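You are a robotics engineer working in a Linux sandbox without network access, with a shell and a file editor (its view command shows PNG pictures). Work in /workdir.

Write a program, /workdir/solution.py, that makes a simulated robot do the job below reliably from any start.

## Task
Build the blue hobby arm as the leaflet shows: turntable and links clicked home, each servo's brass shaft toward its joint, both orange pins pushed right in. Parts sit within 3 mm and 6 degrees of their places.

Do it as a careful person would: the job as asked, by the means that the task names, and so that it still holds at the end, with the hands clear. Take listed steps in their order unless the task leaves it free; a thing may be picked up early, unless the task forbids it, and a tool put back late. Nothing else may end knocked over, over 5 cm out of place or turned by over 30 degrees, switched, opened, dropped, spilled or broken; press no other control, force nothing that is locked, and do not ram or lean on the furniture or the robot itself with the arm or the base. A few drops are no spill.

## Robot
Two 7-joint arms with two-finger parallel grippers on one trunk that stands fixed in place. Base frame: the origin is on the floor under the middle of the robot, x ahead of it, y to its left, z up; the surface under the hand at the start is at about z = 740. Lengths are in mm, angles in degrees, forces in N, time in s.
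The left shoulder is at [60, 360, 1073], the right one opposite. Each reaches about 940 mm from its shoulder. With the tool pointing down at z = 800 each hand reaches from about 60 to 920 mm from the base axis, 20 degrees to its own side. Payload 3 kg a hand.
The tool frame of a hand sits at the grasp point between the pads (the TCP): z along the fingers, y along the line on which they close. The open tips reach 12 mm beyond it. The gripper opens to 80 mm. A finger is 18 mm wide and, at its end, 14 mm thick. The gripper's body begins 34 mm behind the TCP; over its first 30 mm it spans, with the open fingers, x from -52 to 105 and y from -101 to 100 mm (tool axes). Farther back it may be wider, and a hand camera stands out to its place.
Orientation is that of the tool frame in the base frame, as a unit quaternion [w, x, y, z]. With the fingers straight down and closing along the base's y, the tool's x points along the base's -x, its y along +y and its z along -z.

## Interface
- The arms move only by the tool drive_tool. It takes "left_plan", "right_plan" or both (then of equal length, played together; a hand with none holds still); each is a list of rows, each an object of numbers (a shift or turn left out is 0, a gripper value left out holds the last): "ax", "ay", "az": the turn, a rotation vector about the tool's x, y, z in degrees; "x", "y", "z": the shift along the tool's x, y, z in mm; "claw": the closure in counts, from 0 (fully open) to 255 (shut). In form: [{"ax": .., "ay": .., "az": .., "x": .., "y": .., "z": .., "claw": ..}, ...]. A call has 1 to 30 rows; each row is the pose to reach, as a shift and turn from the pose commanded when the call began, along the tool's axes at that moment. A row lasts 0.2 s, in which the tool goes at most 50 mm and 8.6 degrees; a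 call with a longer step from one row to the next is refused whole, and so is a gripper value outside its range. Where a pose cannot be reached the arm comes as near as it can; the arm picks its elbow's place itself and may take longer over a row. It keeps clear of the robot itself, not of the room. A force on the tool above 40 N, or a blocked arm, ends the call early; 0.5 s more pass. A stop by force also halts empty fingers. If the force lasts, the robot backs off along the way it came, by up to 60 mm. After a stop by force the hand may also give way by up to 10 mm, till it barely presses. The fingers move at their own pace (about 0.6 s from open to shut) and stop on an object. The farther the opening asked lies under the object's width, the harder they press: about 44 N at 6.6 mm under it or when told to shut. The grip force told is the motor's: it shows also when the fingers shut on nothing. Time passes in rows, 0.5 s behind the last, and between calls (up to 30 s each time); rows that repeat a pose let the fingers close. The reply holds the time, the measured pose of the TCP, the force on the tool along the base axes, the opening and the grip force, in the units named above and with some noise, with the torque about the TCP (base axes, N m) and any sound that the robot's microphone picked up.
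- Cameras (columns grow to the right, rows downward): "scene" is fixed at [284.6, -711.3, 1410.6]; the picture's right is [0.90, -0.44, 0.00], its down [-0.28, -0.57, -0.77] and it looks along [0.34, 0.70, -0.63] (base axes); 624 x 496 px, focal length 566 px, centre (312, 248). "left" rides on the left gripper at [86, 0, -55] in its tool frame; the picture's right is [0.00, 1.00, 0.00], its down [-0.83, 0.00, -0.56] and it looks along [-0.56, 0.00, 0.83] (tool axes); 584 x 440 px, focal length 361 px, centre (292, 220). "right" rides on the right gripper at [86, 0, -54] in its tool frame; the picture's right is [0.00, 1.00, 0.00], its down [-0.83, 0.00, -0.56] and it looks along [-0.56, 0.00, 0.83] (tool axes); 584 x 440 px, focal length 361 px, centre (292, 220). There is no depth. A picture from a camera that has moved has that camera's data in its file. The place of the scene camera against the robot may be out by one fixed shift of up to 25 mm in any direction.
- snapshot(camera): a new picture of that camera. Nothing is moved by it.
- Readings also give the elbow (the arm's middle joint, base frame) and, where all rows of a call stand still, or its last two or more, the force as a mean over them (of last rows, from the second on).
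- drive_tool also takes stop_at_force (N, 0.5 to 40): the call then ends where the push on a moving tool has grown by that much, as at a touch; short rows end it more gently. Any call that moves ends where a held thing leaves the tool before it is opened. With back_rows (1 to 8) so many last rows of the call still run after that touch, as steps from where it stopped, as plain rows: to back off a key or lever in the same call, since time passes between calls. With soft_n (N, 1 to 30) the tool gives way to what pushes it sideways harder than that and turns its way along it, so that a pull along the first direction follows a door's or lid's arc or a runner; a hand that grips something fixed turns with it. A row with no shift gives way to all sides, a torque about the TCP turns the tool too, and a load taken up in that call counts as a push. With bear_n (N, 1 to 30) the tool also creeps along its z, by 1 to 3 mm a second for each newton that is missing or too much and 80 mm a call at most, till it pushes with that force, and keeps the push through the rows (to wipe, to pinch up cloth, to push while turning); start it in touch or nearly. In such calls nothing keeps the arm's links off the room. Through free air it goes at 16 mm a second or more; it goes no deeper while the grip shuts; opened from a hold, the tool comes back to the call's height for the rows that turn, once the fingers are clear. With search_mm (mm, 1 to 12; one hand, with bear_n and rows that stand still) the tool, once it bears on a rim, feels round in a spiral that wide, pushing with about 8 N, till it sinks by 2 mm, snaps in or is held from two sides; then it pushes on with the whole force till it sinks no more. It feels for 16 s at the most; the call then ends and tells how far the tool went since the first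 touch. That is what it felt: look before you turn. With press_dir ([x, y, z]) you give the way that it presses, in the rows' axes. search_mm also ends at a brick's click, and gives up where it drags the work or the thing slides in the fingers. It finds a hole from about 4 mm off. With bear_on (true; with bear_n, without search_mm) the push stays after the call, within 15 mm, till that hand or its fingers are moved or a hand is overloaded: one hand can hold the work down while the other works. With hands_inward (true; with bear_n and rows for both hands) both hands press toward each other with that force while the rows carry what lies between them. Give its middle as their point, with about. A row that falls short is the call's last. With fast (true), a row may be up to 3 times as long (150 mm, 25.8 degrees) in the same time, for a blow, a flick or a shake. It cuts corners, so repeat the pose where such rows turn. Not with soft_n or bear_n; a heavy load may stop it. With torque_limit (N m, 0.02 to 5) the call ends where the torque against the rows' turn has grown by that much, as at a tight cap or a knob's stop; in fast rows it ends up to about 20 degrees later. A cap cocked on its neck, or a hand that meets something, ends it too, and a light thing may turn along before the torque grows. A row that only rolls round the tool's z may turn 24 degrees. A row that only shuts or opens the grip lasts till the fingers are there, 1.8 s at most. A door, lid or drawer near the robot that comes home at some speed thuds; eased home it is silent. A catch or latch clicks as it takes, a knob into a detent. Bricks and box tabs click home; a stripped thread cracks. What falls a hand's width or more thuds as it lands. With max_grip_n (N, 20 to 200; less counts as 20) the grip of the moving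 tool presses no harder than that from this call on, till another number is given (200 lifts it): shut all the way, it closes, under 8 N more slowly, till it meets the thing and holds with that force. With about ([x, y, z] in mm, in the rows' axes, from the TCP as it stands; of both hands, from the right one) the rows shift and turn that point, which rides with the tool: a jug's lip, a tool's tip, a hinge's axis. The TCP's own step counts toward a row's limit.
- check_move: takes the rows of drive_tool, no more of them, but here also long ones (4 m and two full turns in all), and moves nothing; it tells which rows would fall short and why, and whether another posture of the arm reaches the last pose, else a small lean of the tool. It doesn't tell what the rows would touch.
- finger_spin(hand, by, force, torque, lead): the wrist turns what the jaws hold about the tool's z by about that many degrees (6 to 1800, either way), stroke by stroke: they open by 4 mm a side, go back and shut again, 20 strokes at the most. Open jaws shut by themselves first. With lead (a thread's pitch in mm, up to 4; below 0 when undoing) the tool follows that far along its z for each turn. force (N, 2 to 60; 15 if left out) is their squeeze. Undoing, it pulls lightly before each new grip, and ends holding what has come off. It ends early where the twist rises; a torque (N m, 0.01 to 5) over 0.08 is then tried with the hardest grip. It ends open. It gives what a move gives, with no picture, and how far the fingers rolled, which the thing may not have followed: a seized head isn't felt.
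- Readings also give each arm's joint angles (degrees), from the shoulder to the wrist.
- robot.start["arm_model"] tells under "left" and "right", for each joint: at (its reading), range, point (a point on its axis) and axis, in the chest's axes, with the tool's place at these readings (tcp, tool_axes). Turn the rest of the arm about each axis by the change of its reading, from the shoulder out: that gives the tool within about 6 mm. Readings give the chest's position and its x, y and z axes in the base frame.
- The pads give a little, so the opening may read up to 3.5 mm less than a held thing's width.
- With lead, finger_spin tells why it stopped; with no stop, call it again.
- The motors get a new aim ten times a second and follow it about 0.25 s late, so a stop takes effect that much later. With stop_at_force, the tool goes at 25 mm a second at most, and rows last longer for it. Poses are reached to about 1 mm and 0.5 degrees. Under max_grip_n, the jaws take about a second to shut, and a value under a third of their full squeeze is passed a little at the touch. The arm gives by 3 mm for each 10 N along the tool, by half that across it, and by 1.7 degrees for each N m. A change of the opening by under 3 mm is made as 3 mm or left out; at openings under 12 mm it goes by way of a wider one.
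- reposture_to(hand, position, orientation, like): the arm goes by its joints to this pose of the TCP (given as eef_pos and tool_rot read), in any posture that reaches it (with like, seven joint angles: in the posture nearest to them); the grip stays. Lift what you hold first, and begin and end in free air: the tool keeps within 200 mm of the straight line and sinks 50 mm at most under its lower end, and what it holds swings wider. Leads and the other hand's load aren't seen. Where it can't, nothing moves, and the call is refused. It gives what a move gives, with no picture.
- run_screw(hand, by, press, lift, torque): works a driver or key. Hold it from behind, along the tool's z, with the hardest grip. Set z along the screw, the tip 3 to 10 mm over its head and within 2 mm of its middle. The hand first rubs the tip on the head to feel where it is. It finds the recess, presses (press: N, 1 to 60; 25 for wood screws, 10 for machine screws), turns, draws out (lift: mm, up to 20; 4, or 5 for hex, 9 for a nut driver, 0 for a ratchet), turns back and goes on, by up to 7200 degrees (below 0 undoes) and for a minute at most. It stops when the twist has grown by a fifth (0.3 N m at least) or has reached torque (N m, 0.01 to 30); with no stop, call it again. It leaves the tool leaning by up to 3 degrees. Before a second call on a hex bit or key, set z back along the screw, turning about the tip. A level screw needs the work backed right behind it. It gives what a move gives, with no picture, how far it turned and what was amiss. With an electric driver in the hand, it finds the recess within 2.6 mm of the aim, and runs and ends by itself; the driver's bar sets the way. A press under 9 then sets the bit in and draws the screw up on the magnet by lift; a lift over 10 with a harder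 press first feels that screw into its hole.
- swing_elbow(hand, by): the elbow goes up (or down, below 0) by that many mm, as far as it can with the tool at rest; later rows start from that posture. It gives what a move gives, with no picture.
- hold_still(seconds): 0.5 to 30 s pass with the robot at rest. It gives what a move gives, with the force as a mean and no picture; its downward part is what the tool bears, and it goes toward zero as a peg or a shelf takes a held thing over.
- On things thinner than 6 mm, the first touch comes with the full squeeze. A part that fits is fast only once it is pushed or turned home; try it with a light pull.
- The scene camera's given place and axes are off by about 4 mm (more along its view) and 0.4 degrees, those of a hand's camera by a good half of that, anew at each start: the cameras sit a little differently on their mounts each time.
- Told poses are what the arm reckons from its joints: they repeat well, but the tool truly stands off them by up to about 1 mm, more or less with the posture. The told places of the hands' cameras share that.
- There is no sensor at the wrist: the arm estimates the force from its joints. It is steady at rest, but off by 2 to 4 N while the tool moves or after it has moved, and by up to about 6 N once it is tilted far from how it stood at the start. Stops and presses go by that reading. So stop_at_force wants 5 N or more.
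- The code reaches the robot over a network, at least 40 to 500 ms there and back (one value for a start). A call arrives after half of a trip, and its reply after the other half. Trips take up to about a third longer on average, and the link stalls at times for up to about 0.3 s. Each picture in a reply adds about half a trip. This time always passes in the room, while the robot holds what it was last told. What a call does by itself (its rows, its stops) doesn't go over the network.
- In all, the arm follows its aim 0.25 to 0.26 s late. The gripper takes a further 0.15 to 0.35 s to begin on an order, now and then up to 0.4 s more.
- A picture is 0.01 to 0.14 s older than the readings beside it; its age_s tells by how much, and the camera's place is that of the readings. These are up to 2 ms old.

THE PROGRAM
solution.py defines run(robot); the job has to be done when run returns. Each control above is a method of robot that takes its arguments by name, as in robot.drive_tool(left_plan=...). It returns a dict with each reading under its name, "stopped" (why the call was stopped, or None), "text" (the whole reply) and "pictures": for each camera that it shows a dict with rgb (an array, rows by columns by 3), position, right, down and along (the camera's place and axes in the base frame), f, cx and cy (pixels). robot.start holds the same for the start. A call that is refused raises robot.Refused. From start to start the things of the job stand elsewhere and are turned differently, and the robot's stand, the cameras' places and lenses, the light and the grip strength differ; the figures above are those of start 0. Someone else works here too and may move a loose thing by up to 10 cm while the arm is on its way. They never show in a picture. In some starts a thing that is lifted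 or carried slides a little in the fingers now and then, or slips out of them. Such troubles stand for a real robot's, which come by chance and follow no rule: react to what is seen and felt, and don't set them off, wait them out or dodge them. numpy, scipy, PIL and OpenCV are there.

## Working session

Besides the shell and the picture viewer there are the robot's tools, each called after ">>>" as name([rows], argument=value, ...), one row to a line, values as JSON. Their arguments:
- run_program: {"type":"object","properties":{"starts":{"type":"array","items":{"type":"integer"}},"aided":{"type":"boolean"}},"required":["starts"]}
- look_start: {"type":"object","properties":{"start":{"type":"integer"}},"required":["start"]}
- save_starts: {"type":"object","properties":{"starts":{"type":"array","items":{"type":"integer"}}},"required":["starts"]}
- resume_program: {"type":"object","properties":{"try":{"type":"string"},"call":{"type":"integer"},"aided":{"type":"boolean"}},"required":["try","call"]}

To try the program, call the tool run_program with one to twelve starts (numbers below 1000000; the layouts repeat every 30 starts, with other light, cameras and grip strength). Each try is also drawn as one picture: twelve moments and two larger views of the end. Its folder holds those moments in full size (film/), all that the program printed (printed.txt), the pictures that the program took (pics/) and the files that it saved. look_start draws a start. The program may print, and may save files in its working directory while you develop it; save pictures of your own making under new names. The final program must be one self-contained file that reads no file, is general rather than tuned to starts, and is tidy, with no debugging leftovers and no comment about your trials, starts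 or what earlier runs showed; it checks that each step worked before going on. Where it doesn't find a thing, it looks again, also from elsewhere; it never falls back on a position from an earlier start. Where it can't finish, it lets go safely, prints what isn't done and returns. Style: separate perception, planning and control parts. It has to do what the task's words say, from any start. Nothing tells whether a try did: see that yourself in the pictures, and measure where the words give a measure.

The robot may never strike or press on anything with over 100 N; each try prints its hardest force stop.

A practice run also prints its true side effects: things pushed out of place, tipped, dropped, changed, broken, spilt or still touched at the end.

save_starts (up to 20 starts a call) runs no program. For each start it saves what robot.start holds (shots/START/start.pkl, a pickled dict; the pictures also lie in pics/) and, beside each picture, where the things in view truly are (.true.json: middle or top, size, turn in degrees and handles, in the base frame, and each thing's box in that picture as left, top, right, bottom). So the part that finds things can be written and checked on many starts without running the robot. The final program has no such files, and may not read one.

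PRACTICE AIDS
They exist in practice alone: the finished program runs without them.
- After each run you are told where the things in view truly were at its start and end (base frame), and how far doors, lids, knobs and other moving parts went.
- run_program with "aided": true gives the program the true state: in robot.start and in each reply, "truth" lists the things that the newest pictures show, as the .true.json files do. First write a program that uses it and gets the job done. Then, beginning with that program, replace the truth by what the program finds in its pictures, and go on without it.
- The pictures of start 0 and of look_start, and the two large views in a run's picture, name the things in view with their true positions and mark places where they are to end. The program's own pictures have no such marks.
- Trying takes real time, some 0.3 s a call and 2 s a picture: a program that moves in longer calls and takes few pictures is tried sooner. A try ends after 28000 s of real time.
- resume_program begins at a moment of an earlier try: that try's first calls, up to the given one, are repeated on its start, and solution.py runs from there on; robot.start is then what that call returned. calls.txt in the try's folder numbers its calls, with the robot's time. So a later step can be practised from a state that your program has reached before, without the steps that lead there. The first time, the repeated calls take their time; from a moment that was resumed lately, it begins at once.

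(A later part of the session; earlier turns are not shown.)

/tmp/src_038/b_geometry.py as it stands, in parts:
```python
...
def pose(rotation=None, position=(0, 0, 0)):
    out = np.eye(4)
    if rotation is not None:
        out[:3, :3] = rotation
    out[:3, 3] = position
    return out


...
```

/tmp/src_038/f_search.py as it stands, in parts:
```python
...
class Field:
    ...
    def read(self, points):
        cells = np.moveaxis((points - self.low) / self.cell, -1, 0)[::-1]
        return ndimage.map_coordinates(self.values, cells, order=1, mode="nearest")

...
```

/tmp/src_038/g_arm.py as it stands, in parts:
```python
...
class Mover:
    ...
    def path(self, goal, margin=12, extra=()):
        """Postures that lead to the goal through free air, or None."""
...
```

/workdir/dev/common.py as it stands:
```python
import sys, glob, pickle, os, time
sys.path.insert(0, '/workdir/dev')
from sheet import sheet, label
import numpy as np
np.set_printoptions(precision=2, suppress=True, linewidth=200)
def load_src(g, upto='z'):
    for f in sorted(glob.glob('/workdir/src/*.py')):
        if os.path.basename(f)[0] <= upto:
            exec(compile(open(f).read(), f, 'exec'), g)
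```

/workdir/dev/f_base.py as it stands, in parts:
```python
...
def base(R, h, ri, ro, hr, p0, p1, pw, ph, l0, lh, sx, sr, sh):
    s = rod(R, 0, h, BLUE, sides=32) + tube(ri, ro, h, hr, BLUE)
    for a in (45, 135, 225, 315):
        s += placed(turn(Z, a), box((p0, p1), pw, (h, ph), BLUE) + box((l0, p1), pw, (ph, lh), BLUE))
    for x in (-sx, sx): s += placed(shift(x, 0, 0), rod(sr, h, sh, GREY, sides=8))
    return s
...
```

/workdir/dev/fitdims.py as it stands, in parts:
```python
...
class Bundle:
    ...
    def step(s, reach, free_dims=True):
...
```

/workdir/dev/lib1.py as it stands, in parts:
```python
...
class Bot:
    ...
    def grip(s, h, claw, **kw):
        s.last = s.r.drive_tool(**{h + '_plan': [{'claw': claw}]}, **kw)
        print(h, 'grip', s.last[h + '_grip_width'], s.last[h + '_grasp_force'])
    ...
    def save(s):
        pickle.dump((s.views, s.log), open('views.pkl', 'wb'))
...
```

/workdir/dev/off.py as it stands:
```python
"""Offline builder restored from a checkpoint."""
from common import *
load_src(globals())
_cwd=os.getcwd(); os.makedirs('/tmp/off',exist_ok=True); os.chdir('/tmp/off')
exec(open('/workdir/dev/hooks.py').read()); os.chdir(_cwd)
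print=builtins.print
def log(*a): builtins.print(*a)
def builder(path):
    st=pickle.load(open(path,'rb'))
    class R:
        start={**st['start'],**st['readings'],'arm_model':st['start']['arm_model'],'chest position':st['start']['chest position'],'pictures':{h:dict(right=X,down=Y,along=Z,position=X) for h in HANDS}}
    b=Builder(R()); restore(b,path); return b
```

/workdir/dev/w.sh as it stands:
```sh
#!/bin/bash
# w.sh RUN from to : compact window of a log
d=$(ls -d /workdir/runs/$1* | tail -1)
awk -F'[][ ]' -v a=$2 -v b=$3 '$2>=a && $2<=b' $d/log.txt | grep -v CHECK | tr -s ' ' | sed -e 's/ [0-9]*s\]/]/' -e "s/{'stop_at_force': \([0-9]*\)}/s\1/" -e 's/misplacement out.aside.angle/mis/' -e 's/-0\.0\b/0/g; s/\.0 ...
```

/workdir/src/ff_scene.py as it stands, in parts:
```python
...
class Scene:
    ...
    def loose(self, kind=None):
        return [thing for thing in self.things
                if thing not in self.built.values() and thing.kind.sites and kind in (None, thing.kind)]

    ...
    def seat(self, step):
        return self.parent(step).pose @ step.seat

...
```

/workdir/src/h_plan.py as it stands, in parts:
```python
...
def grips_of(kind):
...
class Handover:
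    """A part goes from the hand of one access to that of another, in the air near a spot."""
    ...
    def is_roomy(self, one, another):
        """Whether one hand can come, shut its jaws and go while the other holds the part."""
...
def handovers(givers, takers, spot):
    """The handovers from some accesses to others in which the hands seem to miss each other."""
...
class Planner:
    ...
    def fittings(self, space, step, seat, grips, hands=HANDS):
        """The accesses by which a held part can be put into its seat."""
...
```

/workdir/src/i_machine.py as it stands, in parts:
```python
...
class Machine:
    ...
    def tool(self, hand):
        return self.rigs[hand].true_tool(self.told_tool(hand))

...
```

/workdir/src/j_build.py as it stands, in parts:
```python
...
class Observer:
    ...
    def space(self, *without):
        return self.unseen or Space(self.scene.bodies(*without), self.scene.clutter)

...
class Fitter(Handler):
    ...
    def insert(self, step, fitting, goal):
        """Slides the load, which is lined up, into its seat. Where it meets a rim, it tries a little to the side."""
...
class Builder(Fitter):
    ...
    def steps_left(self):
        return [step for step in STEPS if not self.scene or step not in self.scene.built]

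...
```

>>> run_program(starts=[0,3,9,12,15,19,20,21])

```text
start 0: the program ran to its end; ended at 2125 s after 995 calls; force stops 0; side effects: none; picture: runs/039_start0/film.png
truly, at the start (base frame, mm): base motor middle [529.0, 177.0, 755.0], turned 86.0 degrees; ring bearing middle [530.0, 70.0, 745.0], turned 128.0 degrees; large servo middle [766.0, 105.0, 760.0], turned 129.0 degrees; small servo middle [578.0, -11.0, 752.0], turned 29.0 degrees; gripper palm middle [880.0, -288.0, 756.0], turned 68.0 degrees; gripper finger middle [718.0, -246.0, 749.0], turned -8.0 degrees; gripper finger middle [532.0, -346.0, 749.0], turned -23.0 degrees; joint pin middle [690.0, -179.0, 748.0], turned -117.0 degrees; joint pin middle [682.0, -69.0, 748.0], turned -94.0 degrees; turntable middle [683.0, 135.0, 766.0], turned -100.0 degrees; upper arm link middle [750.0, -1.0, 759.0], turned 88.0 degrees; forearm link middle [798.0, -144.0, 753.0], turned -155.0 degrees; finger stand middle [615.0, -255.0, 747.0], turned -90.0 degrees; target cup middle [595.0, -410.0, 762.0], turned 90.0 degrees; screw pack middle [605.0, 445.0, 748.0], turned -98.0 degrees; target cup middle [705.0, -410.0, 762.0], turned 90.0 degrees
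truly, at the end (base frame, mm): ring bearing middle [670.0, 16.0, 765.0], turned 150.0 degrees; large servo middle [688.0, 15.0, 796.0], turned -90.0 degrees; gripper palm middle [654.0, -106.0, 908.0], turned -90.0 degrees; gripper finger middle [676.0, -131.0, 914.0], turned -90.0 degrees; joint pin middle [645.0, 15.0, 806.0], turned -90.0 degrees; turntable middle [670.0, 15.0, 796.0], turned -90.0 degrees; upper arm link middle [669.0, -2.0, 843.0], turned -90.0 degrees; forearm link middle [654.0, -61.0, 884.0], turned -90.0 degrees
truly, parts that move: white spares box inner wall turns from 90 (shut) to 0 (open) degrees: -0 at the start, -0 to -0 on the way, -0 at the end; white spares box wall top turns from 90 (shut) to 0 (open) degrees: -0 at the start, -0 to -0 on the way, -0 at the end; white spares box right front ear turns from 90 (shut) to 0 (open) degrees: -0 at the start, -0 to -0 on the way, -0 at the end; white spares box right side turns from 90 (shut) to 0 (open) degrees: -0 at the start, -0 to -0 on the way, -0 at the end; white spares box front wall turns from 90 (shut) to 0 (open) degrees: -0 at the start, -0 to -0 on the way, -0 at the end; white spares box right back ear turns from 90 (shut) to 0 (open) degrees: 0 at the start, 0 to 0 on the way, 0 at the end; white spares box right lid wing turns from 90 (shut) to 0 (open) degrees: 0 at the start, 0 to 0 on the way, 0 at the end
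994 calls 1616s; lay joint pin; lay joint pin; lay small servo; handover; handover; 992:The arm is built.

start 3: the program ran to its end; ended at 2007 s after 1069 calls; force stops 0; side effects: none; picture: runs/039_start3/film.png
truly, at the start (base frame, mm): base motor middle [577.0, 148.0, 755.0], turned 171.0 degrees; ring bearing middle [550.0, 263.0, 745.0], turned -86.0 degrees; large servo middle [778.0, 236.0, 760.0], turned 23.0 degrees; small servo middle [574.0, -34.0, 752.0], turned -89.0 degrees; gripper palm middle [831.0, -296.0, 756.0], turned 18.0 degrees; gripper finger middle [409.0, -88.0, 749.0], turned 145.0 degrees; gripper finger middle [717.0, -223.0, 749.0], turned 26.0 degrees; joint pin middle [549.0, 48.0, 748.0], turned -84.0 degrees; joint pin middle [648.0, -12.0, 748.0], turned -105.0 degrees; turntable middle [679.0, 252.0, 766.0], turned 68.0 degrees; upper arm link middle [748.0, 74.0, 759.0], turned -133.0 degrees; forearm link middle [702.0, -109.0, 748.0], turned 91.0 degrees; finger stand middle [615.0, -205.0, 747.0], turned -90.0 degrees; target cup middle [595.0, -360.0, 762.0], turned 90.0 degrees; target cup middle [705.0, -360.0, 762.0], turned 90.0 degrees; target cup middle [595.0, -440.0, 762.0], turned 90.0 degrees
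truly, at the end (base frame, mm): large servo middle [688.0, 65.0, 796.0], turned -90.0 degrees; small servo middle [682.0, 37.0, 887.0], turned -90.0 degrees; gripper palm middle [655.0, -56.0, 908.0], turned -88.0 degrees; gripper finger middle [677.0, -81.0, 914.0], turned -89.0 degrees; gripper finger middle [633.0, -82.0, 914.0], turned -90.0 degrees; joint pin middle [645.0, 65.0, 806.0], turned -93.0 degrees; joint pin middle [645.0, 37.0, 894.0], turned -90.0 degrees; turntable middle [670.0, 65.0, 796.0], turned -90.0 degrees; upper arm link middle [669.0, 48.0, 843.0], turned -90.0 degrees; forearm link middle [654.0, -10.0, 884.0], turned -90.0 degrees
truly, parts that move: white spares box inner wall turns from 90 (shut) to 0 (open) degrees: -0 at the start, -0 to -0 on the way, -0 at the end; white spares box right front ear turns from 90 (shut) to 0 (open) degrees: -0 at the start, -0 to -0 on the way, -0 at the end; white spares box right side turns from 90 (shut) to 0 (open) degrees: -0 at the start, -0 to -0 on the way, -0 at the end; white spares box right back ear turns from 90 (shut) to 0 (open) degrees: 0 at the start, 0 to 0 on the way, 0 at the end; white spares box right lid wing turns from 90 (shut) to 0 (open) degrees: 0 at the start, 0 to 0 on the way, 0 at the end
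1069 calls 1611s; lay upper arm; lay joint pin; 272:the large servo slipped out.; 341:the upper arm slipped out.; handover; 843:the gripper palm has slid in the jaws.; 905:the gripper finger has slid in the jaws.; handover; 919:the gripper finger has slid in the jaws.; lay gripper finger; 1067:The arm is built.

start 9: the program ran to its end; ended at 1795 s after 945 calls; force stops 0; side effects: none; picture: runs/039_start9/film.png
truly, at the start (base frame, mm): base motor middle [653.0, -148.0, 755.0], turned -25.0 degrees; ring bearing middle [562.0, 135.0, 745.0], turned 154.0 degrees; large servo middle [759.0, 102.0, 760.0], turned 74.0 degrees; small servo middle [497.0, -19.0, 752.0], turned -158.0 degrees; gripper palm middle [746.0, -432.0, 756.0], turned 159.0 degrees; gripper finger middle [604.0, -242.0, 749.0], turned 177.0 degrees; gripper finger middle [645.0, -353.0, 749.0], turned -178.0 degrees; joint pin middle [448.0, -125.0, 748.0], turned -100.0 degrees; joint pin middle [429.0, -176.0, 748.0], turned -113.0 degrees; turntable middle [672.0, 111.0, 766.0], turned -102.0 degrees; upper arm link middle [718.0, -17.0, 759.0], turned 52.0 degrees; forearm link middle [759.0, -146.0, 752.0], turned 133.0 degrees; screw pack middle [555.0, 395.0, 748.0], turned -98.0 degrees; finger stand middle [565.0, -305.0, 747.0], turned -90.0 degrees; grease tin middle [675.0, 400.0, 748.0], turned -80.0 degrees; target cup middle [545.0, -460.0, 762.0], turned 90.0 degrees
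truly, at the end (base frame, mm): large servo middle [638.0, -35.0, 796.0], turned -90.0 degrees; small servo middle [632.0, -63.0, 887.0], turned -90.0 degrees; gripper palm middle [604.0, -156.0, 908.0], turned -90.0 degrees; gripper finger middle [626.0, -182.0, 914.0], turned -91.0 degrees; gripper finger middle [583.0, -181.0, 914.0], turned -91.0 degrees; joint pin middle [595.0, -35.0, 806.0], turned -93.0 degrees; joint pin middle [595.0, -63.0, 894.0], turned -88.0 degrees; turntable middle [620.0, -35.0, 796.0], turned -90.0 degrees; upper arm link middle [619.0, -52.0, 843.0], turned -90.0 degrees; forearm link middle [604.0, -110.0, 884.0], turned -90.0 degrees; white spares box inner wall middle [461.0, 610.0, 741.0], turned to -0.0 degrees (shut 90.0, open 0.0); white spares box wall top middle [490.0, 610.0, 741.0], turned to -0.0 degrees (shut 90.0, open 0.0); target cup middle [545.0, -540.0, 762.0], turned 90.0 degrees; white spares box front wall middle [519.0, 610.0, 741.0], turned to -0.0 degrees (shut 90.0, open 0.0); white spares box right front ear middle [519.0, 503.0, 741.0], turned to -0.0 degrees (shut 90.0, open 0.0); target cup middle [545.0, -460.0, 762.0], turned 90.0 degrees
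truly, parts that move: white spares box right side turns from 90 (shut) to 0 (open) degrees: -0 at the start, -0 to -0 on the way, -0 at the end; white spares box right back ear turns from 90 (shut) to 0 (open) degrees: 0 at the start, 0 to 0 on the way, 0 at the end; white spares box inner wall turns from 90 (shut) to 0 (open) degrees: -0 at the start, -0 to -0 on the way, -0 at the end; white spares box front wall turns from 90 (shut) to 0 (open) degrees: -0 at the start, -0 to -0 on the way, -0 at the end; white spares box right front ear turns from 90 (shut) to 0 (open) degrees: -0 at the start, -0 to -0 on the way, -0 at the end; white spares box wall top turns from 90 (shut) to 0 (open) degrees: -0 at the start, -0 to -0 on the way, -0 at the end
945 calls 1400s; lay upper arm; handover; 944:The arm is built.

start 12: the program ran to its end; ended at 1890 s after 969 calls; force stops 0; side effects: none; picture: runs/039_start12/film.png
truly, at the start (base frame, mm): base motor middle [564.0, 171.0, 755.0], turned 56.0 degrees; ring bearing middle [614.0, 104.0, 745.0], turned 84.0 degrees; large servo middle [722.0, 24.0, 760.0], turned 104.0 degrees; small servo middle [439.0, -4.0, 752.0], turned -114.0 degrees; gripper palm middle [626.0, -96.0, 756.0], turned -166.0 degrees; gripper finger middle [873.0, -369.0, 749.0], turned -68.0 degrees; gripper finger middle [532.0, -266.0, 749.0], turned -32.0 degrees; joint pin middle [548.0, -71.0, 748.0], turned -83.0 degrees; joint pin middle [551.0, -168.0, 748.0], turned -110.0 degrees; turntable middle [720.0, 106.0, 766.0], turned -107.0 degrees; upper arm link middle [850.0, -107.0, 767.0], turned -21.0 degrees; forearm link middle [807.0, -263.0, 752.0], turned -147.0 degrees; screw pack middle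 [605.0, 395.0, 748.0], turned -98.0 degrees; finger stand middle [615.0, -305.0, 747.0], turned -90.0 degrees; grease tin middle [725.0, 400.0, 748.0], turned -80.0 degrees; white spares box right front ear middle [569.0, 503.0, 741.0], turned to -0.0 degrees (shut 90.0, open 0.0)
truly, at the end (base frame, mm): large servo middle [688.0, -35.0, 796.0], turned -89.0 degrees; small servo middle [682.0, -62.0, 887.0], turned -90.0 degrees; gripper palm middle [657.0, -156.0, 908.0], turned -88.0 degrees; gripper finger middle [635.0, -182.0, 914.0], turned -89.0 degrees; gripper finger middle [679.0, -181.0, 914.0], turned -88.0 degrees; joint pin middle [645.0, -35.0, 806.0], turned -92.0 degrees; joint pin middle [645.0, -63.0, 894.0], turned -90.0 degrees; turntable middle [670.0, -35.0, 796.0], turned -90.0 degrees; upper arm link middle [669.0, -52.0, 843.0], turned -89.0 degrees; forearm link middle [655.0, -110.0, 884.0], turned -89.0 degrees; white spares box inner wall middle [511.0, 610.0, 741.0], turned to -0.0 degrees (shut 90.0, open 0.0)
truly, parts that move: white spares box right front ear turns from 90 (shut) to 0 (open) degrees: -0 at the start, -0 to -0 on the way, -0 at the end; white spares box inner wall turns from 90 (shut) to 0 (open) degrees: -0 at the start, -0 to -0 on the way, -0 at the end; white spares box wall top turns from 90 (shut) to 0 (open) degrees: -0 at the start, -0 to -0 on the way, -0 at the end; white spares box right side turns from 90 (shut) to 0 (open) degrees: -0 at the start, -0 to -0 on the way, -0 at the end; white spares box right back ear turns from 90 (shut) to 0 (open) degrees: 0 at the start, 0 to 0 on the way, 0 at the end; white spares box front wall turns from 90 (shut) to 0 (open) degrees: -0 at the start, -0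 to -0 on the way, -0 at the end
969 calls 1467s; lay gripper palm; handover; handover; 968:The arm is built.

start 15: the program ran to its end; ended at 2070 s after 1011 calls; force stops 0; side effects: none; picture: runs/039_start15/film.png
truly, at the start (base frame, mm): base motor middle [689.0, 67.0, 755.0], turned -112.0 degrees; ring bearing middle [450.0, 96.0, 745.0], turned 170.0 degrees; large servo middle [743.0, 160.0, 760.0], turned -51.0 degrees; small servo middle [600.0, -131.0, 752.0], turned -18.0 degrees; gripper palm middle [423.0, -82.0, 756.0], turned -25.0 degrees; gripper finger middle [617.0, 34.0, 746.0], turned 41.0 degrees; gripper finger middle [638.0, -244.0, 749.0], turned -115.0 degrees; joint pin middle [500.0, -143.0, 748.0], turned -116.0 degrees; joint pin middle [539.0, -202.0, 748.0], turned -107.0 degrees; turntable middle [558.0, 142.0, 766.0], turned 72.0 degrees; upper arm link middle [738.0, 0.0, 767.0], turned 106.0 degrees; forearm link middle [779.0, -267.0, 751.0], turned 90.0 degrees; grease tin middle [675.0, 400.0, 748.0], turned -80.0 degrees; screw pack middle [555.0, 395.0, 748.0], turned -98.0 degrees; finger stand middle [565.0, -305.0, 747.0], turned -90.0 degrees; target cup middle [545.0, -460.0, 762.0], turned 90.0 degrees
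truly, at the end (base frame, mm): large servo middle [638.0, -35.0, 796.0], turned -91.0 degrees; small servo middle [632.0, -63.0, 887.0], turned -90.0 degrees; gripper palm middle [604.0, -156.0, 908.0], turned -88.0 degrees; gripper finger middle [627.0, -180.0, 914.0], turned -88.0 degrees; gripper finger middle [582.0, -183.0, 914.0], turned -90.0 degrees; joint pin middle [595.0, -35.0, 806.0], turned -92.0 degrees; joint pin middle [595.0, -62.0, 894.0], turned -90.0 degrees; turntable middle [620.0, -35.0, 796.0], turned -90.0 degrees; upper arm link middle [619.0, -52.0, 843.0], turned -90.0 degrees; forearm link middle [604.0, -110.0, 884.0], turned -90.0 degrees; target cup middle [545.0, -540.0, 762.0], turned 90.0 degrees; target cup middle [545.0, -460.0, 762.0], turned 90.0 degrees
truly, parts that move: white spares box inner wall turns from 90 (shut) to 0 (open) degrees: -0 at the start, -0 to -0 on the way, -0 at the end; white spares box wall top turns from 90 (shut) to 0 (open) degrees: -0 at the start, -0 to -0 on the way, -0 at the end; white spares box front wall turns from 90 (shut) to 0 (open) degrees: -0 at the start, -0 to -0 on the way, -0 at the end; white spares box right front ear turns from 90 (shut) to 0 (open) degrees: -0 at the start, -0 to -0 on the way, -0 at the end; white spares box right side turns from 90 (shut) to 0 (open) degrees: -0 at the start, -0 to -0 on the way, -0 at the end; white spares box right back ear turns from 90 (shut) to 0 (open) degrees: 0 at the start, 0 to 0 on the way, 0 at the end; white spares box right lid wing turns from 90 (shut) to 0 (open) degrees: 0 at the start, 0 to 0 on the way, 0 at the end
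1011 calls 1594s; lay small servo; lay gripper finger; lay gripper finger; handover; handover; 1010:The arm is built.

start 19: the program ran to its end; ended at 2492 s after 1109 calls; force stops 0; side effects: none; picture: runs/039_start19/film.png
truly, at the start (base frame, mm): base motor middle [509.0, 56.0, 755.0], turned -120.0 degrees; ring bearing middle [410.0, 184.0, 745.0], turned -21.0 degrees; large servo middle [754.0, 279.0, 760.0], turned -70.0 degrees; small servo middle [519.0, 119.0, 752.0], turned -22.0 degrees; gripper palm middle [666.0, -230.0, 756.0], turned -171.0 degrees; gripper finger middle [389.0, -100.0, 749.0], turned -128.0 degrees; gripper finger middle [666.0, 129.0, 750.0], turned 107.0 degrees; joint pin middle [622.0, -60.0, 748.0], turned -110.0 degrees; joint pin middle [556.0, -3.0, 748.0], turned -85.0 degrees; turntable middle [542.0, 246.0, 766.0], turned 52.0 degrees; upper arm link middle [756.0, 147.0, 759.0], turned 29.0 degrees; forearm link middle [734.0, -53.0, 753.0], turned 163.0 degrees; screw pack middle [555.0, 545.0, 748.0], turned -98.0 degrees; finger stand middle [565.0, -155.0, 747.0], turned -90.0 degrees; grease tin middle [675.0, 550.0, 748.0], turned -80.0 degrees; white spares box right front ear middle [519.0, 653.0, 741.0], turned to -0.0 degrees (shut 90.0, open 0.0)
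truly, at the end (base frame, mm): large servo middle [638.0, 115.0, 796.0], turned -89.0 degrees; small servo middle [632.0, 87.0, 887.0], turned -90.0 degrees; gripper palm middle [606.0, -6.0, 908.0], turned -88.0 degrees; gripper finger middle [629.0, -31.0, 914.0], turned -88.0 degrees; gripper finger middle [585.0, -33.0, 914.0], turned -88.0 degrees; joint pin middle [595.0, 87.0, 894.0], turned -90.0 degrees; joint pin middle [595.0, 115.0, 806.0], turned -91.0 degrees; turntable middle [620.0, 115.0, 796.0], turned -90.0 degrees; upper arm link middle [619.0, 98.0, 843.0], turned -90.0 degrees; forearm link middle [605.0, 39.0, 884.0], turned -89.0 degrees
truly, parts that move: white spares box right front ear turns from 90 (shut) to 0 (open) degrees: -0 at the start, -0 to -0 on the way, -0 at the end; white spares box inner wall turns from 90 (shut) to 0 (open) degrees: -0 at the start, -0 to -0 on the way, -0 at the end; white spares box right side turns from 90 (shut) to 0 (open) degrees: -0 at the start, -0 to -0 on the way, -0 at the end; white spares box right back ear turns from 90 (shut) to 0 (open) degrees: 0 at the start, 0 to 0 on the way, 0 at the end
1109 calls 1730s; lay joint pin; lay small servo; lay gripper finger; 179:the right arm stopped: stopped (right hand): the held thing left the tool; the commanded pose is now the measured one.; 180:the ring bearing slipped out.; 193:the ring bearing is not where it was.; handover; handover; RECLICK; handover; 1107:The arm is built.

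start 20: the program ran to its end; ended at 1859 s after 990 calls; force stops 0; side effects: none; picture: runs/039_start20/film.png
truly, at the start (base frame, mm): base motor middle [708.0, -124.0, 755.0], turned 67.0 degrees; ring bearing middle [561.0, 25.0, 745.0], turned -84.0 degrees; large servo middle [740.0, 144.0, 760.0], turned 65.0 degrees; small servo middle [677.0, -57.0, 752.0], turned -79.0 degrees; gripper palm middle [866.0, -306.0, 759.0], turned 162.0 degrees; gripper finger middle [622.0, 73.0, 749.0], turned 103.0 degrees; gripper finger middle [632.0, -68.0, 749.0], turned -73.0 degrees; joint pin middle [570.0, -48.0, 748.0], turned -123.0 degrees; joint pin middle [570.0, -104.0, 748.0], turned -68.0 degrees; turntable middle [624.0, 218.0, 766.0], turned 30.0 degrees; upper arm link middle [870.0, -18.0, 759.0], turned 13.0 degrees; forearm link middle [850.0, -156.0, 753.0], turned 171.0 degrees; screw pack middle [655.0, 445.0, 748.0], turned -98.0 degrees; grease tin middle [775.0, 450.0, 748.0], turned -80.0 degrees; finger stand middle [665.0, -255.0, 747.0], turned -90.0 degrees; white spares box right front ear middle [619.0, 553.0, 741.0], turned to -0.0 degrees (shut 90.0, open 0.0)
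truly, at the end (base frame, mm): large servo middle [738.0, 15.0, 796.0], turned -90.0 degrees; small servo middle [732.0, -13.0, 887.0], turned -90.0 degrees; gripper palm middle [704.0, -106.0, 908.0], turned -90.0 degrees; gripper finger middle [725.0, -132.0, 914.0], turned -90.0 degrees; gripper finger middle [682.0, -132.0, 914.0], turned -90.0 degrees; joint pin middle [695.0, 15.0, 806.0], turned -90.0 degrees; joint pin middle [695.0, -13.0, 894.0], turned -89.0 degrees; turntable middle [720.0, 15.0, 796.0], turned -90.0 degrees; upper arm link middle [719.0, -2.0, 843.0], turned -90.0 degrees; forearm link middle [704.0, -60.0, 884.0], turned -90.0 degrees
truly, parts that move: white spares box right front ear turns from 90 (shut) to 0 (open) degrees: -0 at the start, -0 to -0 on the way, -0 at the end; white spares box right side turns from 90 (shut) to 0 (open) degrees: -0 at the start, -0 to -0 on the way, -0 at the end; white spares box front wall turns from 90 (shut) to 0 (open) degrees: -0 at the start, -0 to -0 on the way, -0 at the end; white spares box wall top turns from 90 (shut) to 0 (open) degrees: -0 at the start, -0 to -0 on the way, -0 at the end
990 calls 1491s; lay small servo; lay gripper finger; lay upper arm; handover; 988:The arm is built.

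start 21: the program ran to its end; ended at 2859 s after 1255 calls; force stops 1, the hardest at 40 N; side effects: wa stand small was pushed out of place; picture: runs/039_start21/film.png
truly, at the start (base frame, mm): base motor middle [740.0, 157.0, 755.0], turned 173.0 degrees; ring bearing middle [539.0, 171.0, 745.0], turned 104.0 degrees; large servo middle [801.0, 175.0, 760.0], turned 28.0 degrees; small servo middle [578.0, 3.0, 752.0], turned 3.0 degrees; gripper palm middle [674.0, -81.0, 756.0], turned 83.0 degrees; gripper finger middle [871.0, -255.0, 749.0], turned 50.0 degrees; gripper finger middle [555.0, 86.0, 749.0], turned 137.0 degrees; joint pin middle [594.0, -80.0, 748.0], turned -96.0 degrees; joint pin middle [691.0, -23.0, 748.0], turned -63.0 degrees; turntable middle [703.0, 250.0, 766.0], turned -84.0 degrees; upper arm link middle [818.0, 64.0, 767.0], turned -49.0 degrees; forearm link middle [796.0, -30.0, 753.0], turned 153.0 degrees; finger stand middle [615.0, -205.0, 747.0], turned -90.0 degrees; link stand middle [785.0, -85.0, 753.0], turned -90.0 degrees; screw pack middle [605.0, 495.0, 748.0], turned -98.0 degrees; grease tin middle [725.0, 500.0, 748.0], turned -80.0 degrees
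truly, at the end (base frame, mm): large servo middle [688.0, 65.0, 796.0], turned -91.0 degrees; small servo middle [414.0, 65.0, 746.0], turned 120.0 degrees; gripper palm middle [394.0, 190.0, 756.0], turned 60.0 degrees; gripper finger middle [871.0, -255.0, 749.0], turned 50.0 degrees; joint pin middle [645.0, 65.0, 806.0], turned -94.0 degrees; joint pin middle [644.0, 37.0, 894.0], turned -91.0 degrees; turntable middle [670.0, 65.0, 796.0], turned -91.0 degrees; upper arm link middle [669.0, 48.0, 843.0], turned -91.0 degrees; forearm link middle [653.0, -10.0, 884.0], turned -91.0 degrees; white spares box inner wall middle [512.0, 710.0, 741.0], turned to -0.0 degrees (shut 90.0, open 0.0)
truly, parts that move: white spares box right front ear turns from 90 (shut) to 0 (open) degrees: -0 at the start, -0 to -0 on the way, -0 at the end; white spares box right back ear turns from 90 (shut) to 0 (open) degrees: 0 at the start, 0 to 0 on the way, 0 at the end; white spares box right side turns from 90 (shut) to 0 (open) degrees: -0 at the start, -0 to -0 on the way, -0 at the end; white spares box inner wall turns from 90 (shut) to 0 (open) degrees: -0 at the start, -0 to -0 on the way, -0 at the end; white spares box wall top turns from 90 (shut) to 0 (open) degrees: -0 at the start, -0 to -0 on the way, -0 at the end; white spares box front wall turns from 90 (shut) to 0 (open) degrees: -0 at the start, -0 to -0 on the way, -0 at the end
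1255 calls 1873s; 38:the joint pin has slid in the jaws.; handover; lay small servo; 865:the right arm stopped: stopped (right hand): the held thing left the tool; the commanded pose is now the measured one.; 866:the small servo slipped out.; lay small servo; lay small servo; lay small servo; 946:the small servo is not where it was.; lay small servo; lay small servo; 1006:the small servo lies otherwise than it seemed.; lay small servo; lay small servo; lay small servo; lay small servo; lay small servo; lay small servo; 1148:the small servo lies otherwise than it seemed.; lay small servo; 1183:the small servo lies otherwise than it seemed.; lay small servo; 1218:the small servo lies otherwise than it seemed.; lay small servo; 1253:the small servo lies otherwise than it seemed.; 1253:Not done: the small servo could not be fitted. Still to be fitted: small servo, gripper palm, gripper finger, gripper finger.
```

```bash
cd /workdir && dev/lg2.sh 039_start21 | cut -c1-520 | head -32
```

```text
/workdir/runs/039_start21
63 base [670.42 63.58 740. ] good 0.6216455870263379 missing [] views 26 | 63 crowded ['joint pin', 'forearm', 'gripper palm'] 
68 GRAS joint pin r15 | 76 LAY DOWN 
84 GRAS forearm l3 | 94 LAY DOWN | 97 STOP[0.3 0.4 -0.8] | 107 search forearm (([-240., -236., -4.]), ([ 0.02, 1. , -0.01])) 
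111 GRAS gripper palm r15 | 118 LAY DOWN | 120 STOP[-0.3 -0.5 1.3] | (-4.9 115.5 0.4) 
129 GRAS base motor l0 | 136 FIT base motor l0 | (23.2 1.2 0.5) | c0.3/0.1 [0.6 0.1 0.9] | (-0.0 0.5 0.1) | (-20.2 168.8 0.1) 
169 GRAS ring bearing l0 | 176 FIT ring bearing l0 | (18.6 1.2 0.3) | c0.1/0.2 [1.8 0.4 1.7] | (0.0 0.3 0.1) | (-29.9 188.6 6.3) 
208 GRAS turntable l0 | 215 FIT turntable l0 | (19.6 1.4 0.5) | c1.0/0.0 [-0.5 -0.6 6.5] | (1.5 0.3 1.5) | press | 261 STOPsnap|stops so far: 1, t[-0.6 0.3 1.7] | c6.7/1.5 [-0.1 -0.2 1.1] | (0.3 0.1 1.3) | press | c7.3/0.4 [-4.0 2.9 37.7] | (0.3 0.2 1.3) | press | c6.7/0.5 [-5.8 1.8 35.5] | (0.3 0.1 1.2) | (-36.4 158.7 118.8) 
342 GRAS large servo l20 | 349 FIT large servo l20 | (32.1 1.8 0.4) | c0.1/0.3 [-0.2 -0.1 2.5] | (-0.0 0.4 0.8) | (-77.5 150.8 152.9) 
389 GRAS upper arm r21 | 399 HAND  l20 | 415 FIT upper arm l20 | (58.7 1.0 0.6) | c0.2/0.2 [-0.5 -2.2 0.8] | (1.1 0.5 0.3) | press | 502 snap|stops so far: 1, t[-2.0 -5.7 23.0] | c5.5/1.1 [-2.7 -5.2 21.9] snap | (-0.2 0.1 0.3) | (48.6 157.8 4.6) 
520 GRAS joint pin l15 | 531 FIT joint pin l47 | 538 !! the joint pin has slid in the jaws. | 538 FIT joint pin l47 | (34.0 0.6 0.8) | c-1.1/0.3 [0.0 -1.9 -1.1] | (5.4 1.2 3.3) | press | c0.2/0.2 [-2.4 0.1 -0.8] | (0.4 0.7 2.8) | (-136.4 274.1 153.3) 
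622 GRAS forearm l1 | 631 HAND  r40 | 646 FIT forearm r40 | (58.2 0.7 0.2) | c-0.8/0.3 [-2.1 2.8 0.2] | (1.4 0.9 1.1) | press | 740 snap|stops so far: 1, t[-4.9 -4.1 19.9] | c6.7/0.2 [-5.2 -3.9 20.0] snap | (0.2 0.6 0.7) | (195.2 154.0 31.5) 
760 GRAS joint pin r0 | 770 FIT joint pin r0 | (33.7 0.4 0.9) | c0.0/0.3 [0.1 0.1 -0.4] | (6.3 0.7 3.5) | press | 820 anchor upper arm sup 0.57 [0.57] like 0.82 n 274 wob [0.7] [0.2, -0.0, | c-0.2/0.4 [-0.1 0.2 -0.1] | (0.4 0.6 2.8) | (-135.3 107.5 93.0) 
853 GRAS small servo r20 | 863 LAY DOWN | 865 STOP[-2.4 0.8 0.0] | 865 !! the right arm stopped: stopped (right hand): the held thing left the tool; the commanded p | 866 !! the small servo slipped out. | 873 search small servo (([-196., -62., -6.]), ([-1. , -0.01, -0.02])) | (-140.7 209.4 163.0) 
882 GRAS small servo r1 | 892 LAY DOWN | (-140.6 269.8 158.1) 
903 GRAS small servo r0 | 913 LAY DOWN | (-140.7 269.6 158.6) 
925 GRAS small servo r1 | 935 LAY DOWN | 937 STOP[-0.6 -1.2 1.3] | 946 review small servo None [0.0, -0.0, 0.0, 0.0, 0.0, 0.0] | 946 !! the small servo is not where it was. | 952 search small servo (([-314., -3., -6.]), ([-1. , -0. , -0.02])) | (-140.8 325.3 157.5) 
956 GRAS small servo r1 | 966 LAY DOWN | (-140.6 270.2 158.4) 
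978 GRAS small servo r1 | 988 LAY DOWN | (-140.8 270.4 93.9) 
1000 GRAS small servo r1 | 1006 !! the small servo lies otherwise than it seemed. | (-140.7 268.7 158.4) 
1014 GRAS small servo r1 | 1024 LAY DOWN | (-140.6 269.5 158.1) 
1036 GRAS small servo r1 | 1046 LAY DOWN | (-140.5 269.6 158.6) 
1058 GRAS small servo r1 | 1068 LAY DOWN | 1070 STOP[0.1 -0.8 -0.2] | (-140.4 270.0 158.3) 
1079 GRAS small servo r1 | 1089 LAY DOWN | (-140.4 270.0 158.4) 
1100 GRAS small servo r1 | 1110 LAY DOWN | (-140.9 270.0 138.9) 
1121 GRAS small servo r1 | 1131 LAY DOWN | (-140.6 269.7 94.5) 
1142 GRAS small servo r0 | 1148 !! the small servo lies otherwise than it seemed. | (-141.1 269.2 94.3) 
1156 GRAS small servo r1 | 1166 LAY DOWN | (-140.9 270.3 94.0) 
1177 GRAS small servo r0 | 1183 !! the small servo lies otherwise than it seemed. | (-141.0 269.9 94.3) 
1191 GRAS small servo r1 | 1201 LAY DOWN | 1203 STOP[0.0 -1.7 -0.5] | (-141.1 270.0 94.1) 
1212 GRAS small servo r0 | 1218 !! the small servo lies otherwise than it seemed. | (-141.2 269.5 94.2) 
1226 GRAS small servo r1 | 1236 LAY DOWN | (-141.1 269.2 94.2) 
```

View /workdir/runs/039_start21/film.png

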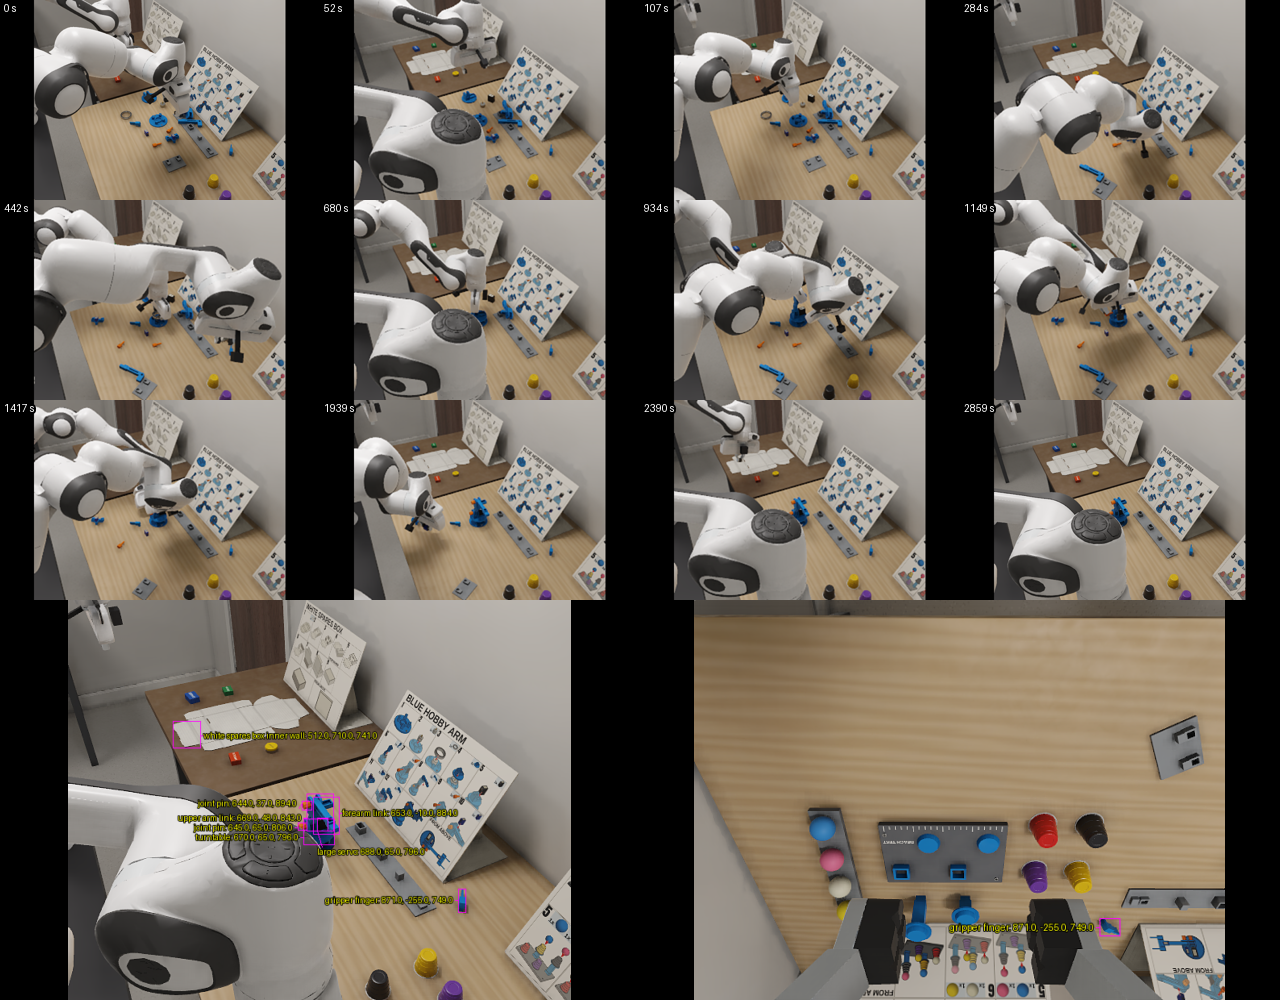

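```bash
cd /workdir && dev/w.sh 039_start21 64 108; ls runs/039_start21/film | head -20; sed -n '66,108p' runs/039_start21/calls.txt | awk '{printf "%s:%s:%s ", $1,$2,substr($4,1,4)}'; python3 -c "
from PIL import Image
import numpy as np,glob
f=sorted(glob.glob('runs/039_start21/film/*'))
ims=[Image.open(x).convert('RGB') for x in f[2:5]]
Image.fromarray(np.hstack([np.array(i) for i in ims])).save('m.png')"
```

```text
[68] review joint pin sup 0.86 [0.86 0.86] like 0.97 n 290 wob [0.1 0.2] [0 -0.1 0.2 -0.3 0 -0.1]|[68] GRASP joint pin right grip [-10. 0. -8.] w16 tilt 15 open 30 cost 0.3+0.6 at [679.5 -30. 758.6]|[69] r [673.8 -2.8 803.3] [1.7 -1 -0.4] w 30|[72] review joint pin sup 0.85 [0.85 0.85 0.84] like 0.98 n 428 wob [0.1 0.2 0.4] [-0.2 0 0.1 -0.1 -0.1 0]|[73] r [685.9 -25.9 790.6] [0.3 -1.5 0.7] w 30|[74] r s7 [679.3 -29.9 757.7] [1 -0.7 1.2] w 30|[75] r [679.3 -30 757.7] [0.9 -0.6 1.3] w 14.8|[76] r s15 [679.5 -30.5 817.5] [0 -0.2 -1.2] w 14.8|[76] LAY DOWN|[78] r s5 [437.1 -15.1 759.1] [0.3 -2 1.4] w 14.8|[79] r [437.1 -15.1 759.2] [0.3 -2 1.4] w 30|[80] r s12 [448.9 -7.5 812.3] [0.4 -2 -0.5] w 30|[84] review forearm sup 0.71 [0.76 0.66] like 0.98 n 1024 wob [0.2 0.4] [0.3 0.2 -0.4 -0.4 -0.1 0.1]|[84] GRASP forearm left grip [99. 7. 27.] w12 tilt 3 open 19 cost 0.9+1.9 at [754.4 -0.9 760.9]|[87] l [330 579.7 1130] [0.9 -0.1 -0.5] w 19.1|[90] review forearm sup 0.75 [0.79 0.67 0.79] like 0.99 n 1423 wob [0.2 0.3 0.1] [0 0.1 0.1 0.4 -0.2 -0.1]|[91] l [755.2 -1.3 794.3] [0.2 0.4 0.5] w 19.1|[92] l s7 [755.1 -0.6 760.9] [1.2 0.7 2.1] w 19.1|[93] l [755.1 -0.6 761] [1.1 0.9 2.4] w 11.3|[94] l s15 [755 -1.2 821.2] [0.6 0.6 -2.1] w 10.9|[94] LAY DOWN|[97] l s5 [412.4 -122 788.7] [0.3 0.4 -0.8] w 10.9 stopped in row 3 (left hand): TOUCH|[98] l [412.3 -122.1 788.6] [0.4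 0.9 -0.9] w 26.1|[99] l s12 [413.7 -123.6 843.1] [0.9 0.5 -2.7] w 26.1|[107] search forearm (array([-240. -236. -4.]) array([ 0.02 1.  -0.01]))
00_0s.png
01_52s.png
02_107s.png
03_284s.png
04_442s.png
05_680s.png
06_934s.png
07_1149s.png
08_1417s.png
09_1939s.png
10_2390s.png
11_2859s.png
66:161.2:repo 67:162.7:repo 68:163.0:snap 69:166.6:driv 70:168.1:repo 71:171.3:repo 72:171.7:snap 73:173.6:driv 74:177.6:driv 75:179.2:driv 76:182.8:driv 77:186.2:repo 78:190.4:driv 79:192.0:driv 80:196.0:driv 81:199.2:repo 82:199.5:snap 83:206.3:repo 84:206.7:snap 85:212.1:repo 86:214.6:repo 87:216.6:driv 88:219.3:repo 89:222.6:repo 90:222.9:snap 91:225.7:driv 92:229.7:driv 93:231.3:driv 94:234.9:driv 95:238.1:repo 96:240.9:repo 97:242.4:driv 98:244.0:driv 99:248.0:driv 100:250.8:repo 101:253.6:repo 102:256.3:repo 103:256.7:snap 104:261.4:repo 105:261.7:snap 106:264.4:repo 107:264.7:snap 108:268.5:repo 
```

View /workdir/m.png

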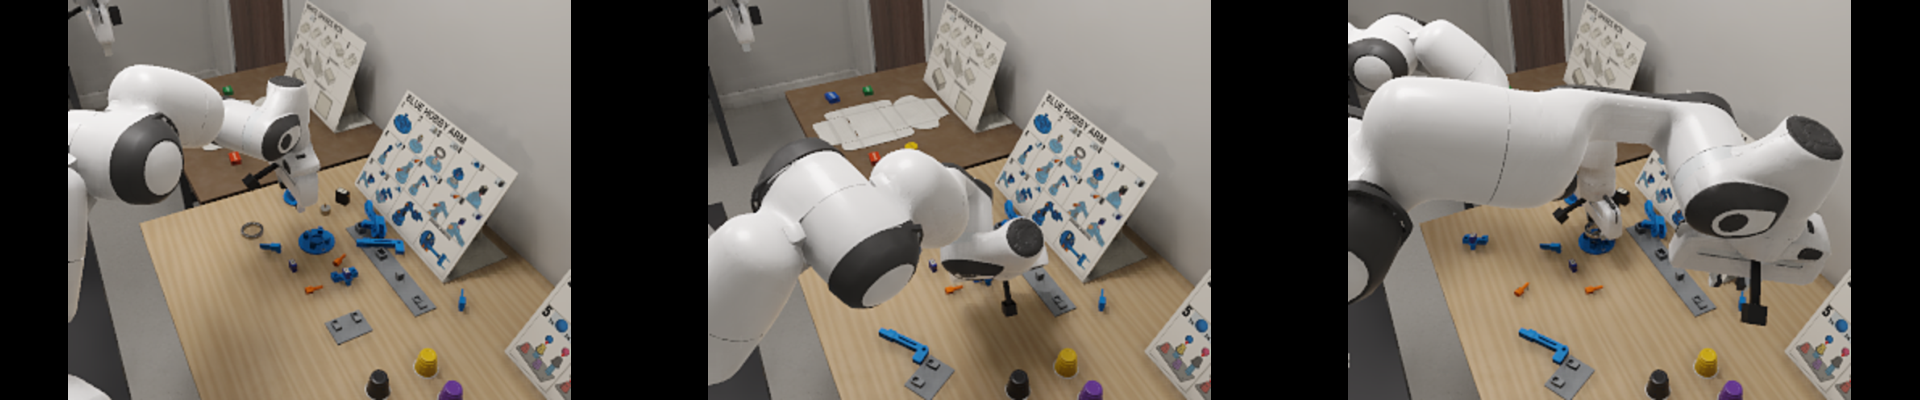

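```bash
cd /workdir && export OMP_NUM_THREADS=1 OPENBLAS_NUM_THREADS=1; ls runs/039_start21 | grep -E "cp(8|9)[0-9][0-9]" | xargs; cat > dev/t_small.py <<'E'
import sys; sys.path.insert(0,'/workdir/dev')
exec(open('/workdir/dev/off.py').read())
def log(*a): pass
for cp in sys.argv[1:]:
    b=builder(cp); step=b.steps_left[0]; seat=b.scene.seat(step); thing=b.scene.loose(step.kind)[0]; space=b.space(thing)
    print(thing.centre-b.scene.base.centre, thing.pose[2,:3])
    picks=b.planner.picks(space,thing); takers=b.planner.fittings(space,step,seat,grips_of(step.kind))
    print('picks',Counter((p.arm.hand,p.grip.width) for p in picks),'takers',Counter((p.arm.hand,p.grip.width) for p in takers))
    print('good picks',Counter((p.arm.hand,p.grip.width) for p in picks if np.isfinite(p.extra)),'takers',Counter((p.arm.hand,p.grip.width) for p in takers if np.isfinite(p.extra)))
    def ang(g): return round(math.degrees(math.atan2(g.tool[0 if g.width==26 else 1,2] if g.width!=24 else g.tool[0,2],-g.tool[2,2] if g.width!=24 else g.tool[1,2])))
    print(sorted({(p.grip.width,ang(p.grip),p.arm.hand[0]) for p in picks if np.isfinite(p.extra)}))
    print(sorted({(p.grip.width,ang(p.grip),p.arm.hand[0]) for p in takers if np.isfinite(p.extra)}))
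    hs=handovers(picks,takers,b.meeting_spot); print('handovers',len(hs), sum(np.isfinite(h.extra) for h in hs[:200]))
    n=0
    for g in {p.grip:p for p in picks if p.grip.width==26}.values():
        for t in {p.grip:p for p in takers}.values():
            h=Handover(g,t,b.meeting_spot,5)
            if h.is_roomy(g,t) and h.is_roomy(t,g): n+=1; print('  roomy',g.grip.width,ang(g.grip),g.grip.tool[:3,3].round(),t.grip.width,ang(t.grip),t.grip.tool[:3,3].round()) if n<12 else None
    print(n)
E
cd dev; timeout 550 python3 t_small.py ../runs/039_start21/cp84?.pkl ../runs/039_start21/cp873.pkl 2>&1 | tail -40
```

```text
cp847.pkl cp865.pkl cp866.pkl cp873.pkl cp896.pkl cp917.pkl cp939.pkl cp946.pkl cp952.pkl cp970.pkl cp992.pkl
[-91.49 -62.81   0.52] [-0.   -0.01 -1.  ]
picks Counter({('left', 26): 9, ('right', 26): 9, ('left', 12): 2, ('right', 12): 2}) takers Counter({('left', 12): 38, ('right', 12): 38})
good picks Counter({('left', 26): 5, ('right', 26): 5}) takers Counter({('left', 12): 38, ('right', 12): 32})
[(26, -160, 'l'), (26, -160, 'r'), (26, -150, 'l'), (26, -150, 'r'), (26, -140, 'l'), (26, -140, 'r'), (26, -130, 'l'), (26, -130, 'r')]
[(12, -20, 'l'), (12, -10, 'l'), (12, -10, 'r'), (12, 0, 'l'), (12, 0, 'r'), (12, 10, 'l'), (12, 10, 'r'), (12, 20, 'l'), (12, 20, 'r'), (12, 30, 'l'), (12, 30, 'r')]
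handovers 58 0
  roomy 26 -160 [ 2. -1.  8.] 12 0 [ 0.  0. 22.]
  roomy 26 -160 [ 2. -1.  8.] 12 0 [ 0.  0. 22.]
  roomy 26 -170 [ 1. -1.  8.] 12 0 [ 0.  0. 22.]
  roomy 26 -170 [ 1. -1.  8.] 12 10 [ 0. -2. 21.]
  roomy 26 -170 [ 1. -1.  8.] 12 0 [ 0.  0. 22.]
  roomy 26 -170 [ 1. -1.  8.] 12 10 [ 0. -2. 21.]
  roomy 26 -180 [ 0. -1.  7.] 12 0 [ 0.  0. 22.]
  roomy 26 -180 [ 0. -1.  7.] 12 10 [ 0. -2. 21.]
  roomy 26 -180 [ 0. -1.  7.] 12 0 [ 0.  0. 22.]
  roomy 26 -180 [ 0. -1.  7.] 12 10 [ 0. -2. 21.]
  roomy 26 -150 [ 5. -1.  6.] 12 0 [ 0.  0. 22.]
46
[-196.41  -61.94   -5.84] [-1.   -0.01 -0.02]
picks Counter({('left', 24): 6, ('left', 26): 6, ('right', 24): 6, ('right', 26): 6}) takers Counter({('left', 12): 38, ('right', 12): 38})
good picks Counter({('left', 24): 6, ('left', 26): 6, ('right', 24): 6, ('right', 26): 6}) takers Counter({('left', 12): 38, ('right', 12): 32})
[(24, 80, 'l'), (24, 80, 'r'), (24, 90, 'l'), (24, 90, 'r'), (24, 100, 'l'), (24, 100, 'r'), (26, 80, 'l'), (26, 80, 'r'), (26, 90, 'l'), (26, 90, 'r'), (26, 100, 'l'), (26, 100, 'r')]
[(12, -20, 'l'), (12, -10, 'l'), (12, -10, 'r'), (12, 0, 'l'), (12, 0, 'r'), (12, 10, 'l'), (12, 10, 'r'), (12, 20, 'l'), (12, 20, 'r'), (12, 30, 'l'), (12, 30, 'r')]
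handovers 0 0
0
```

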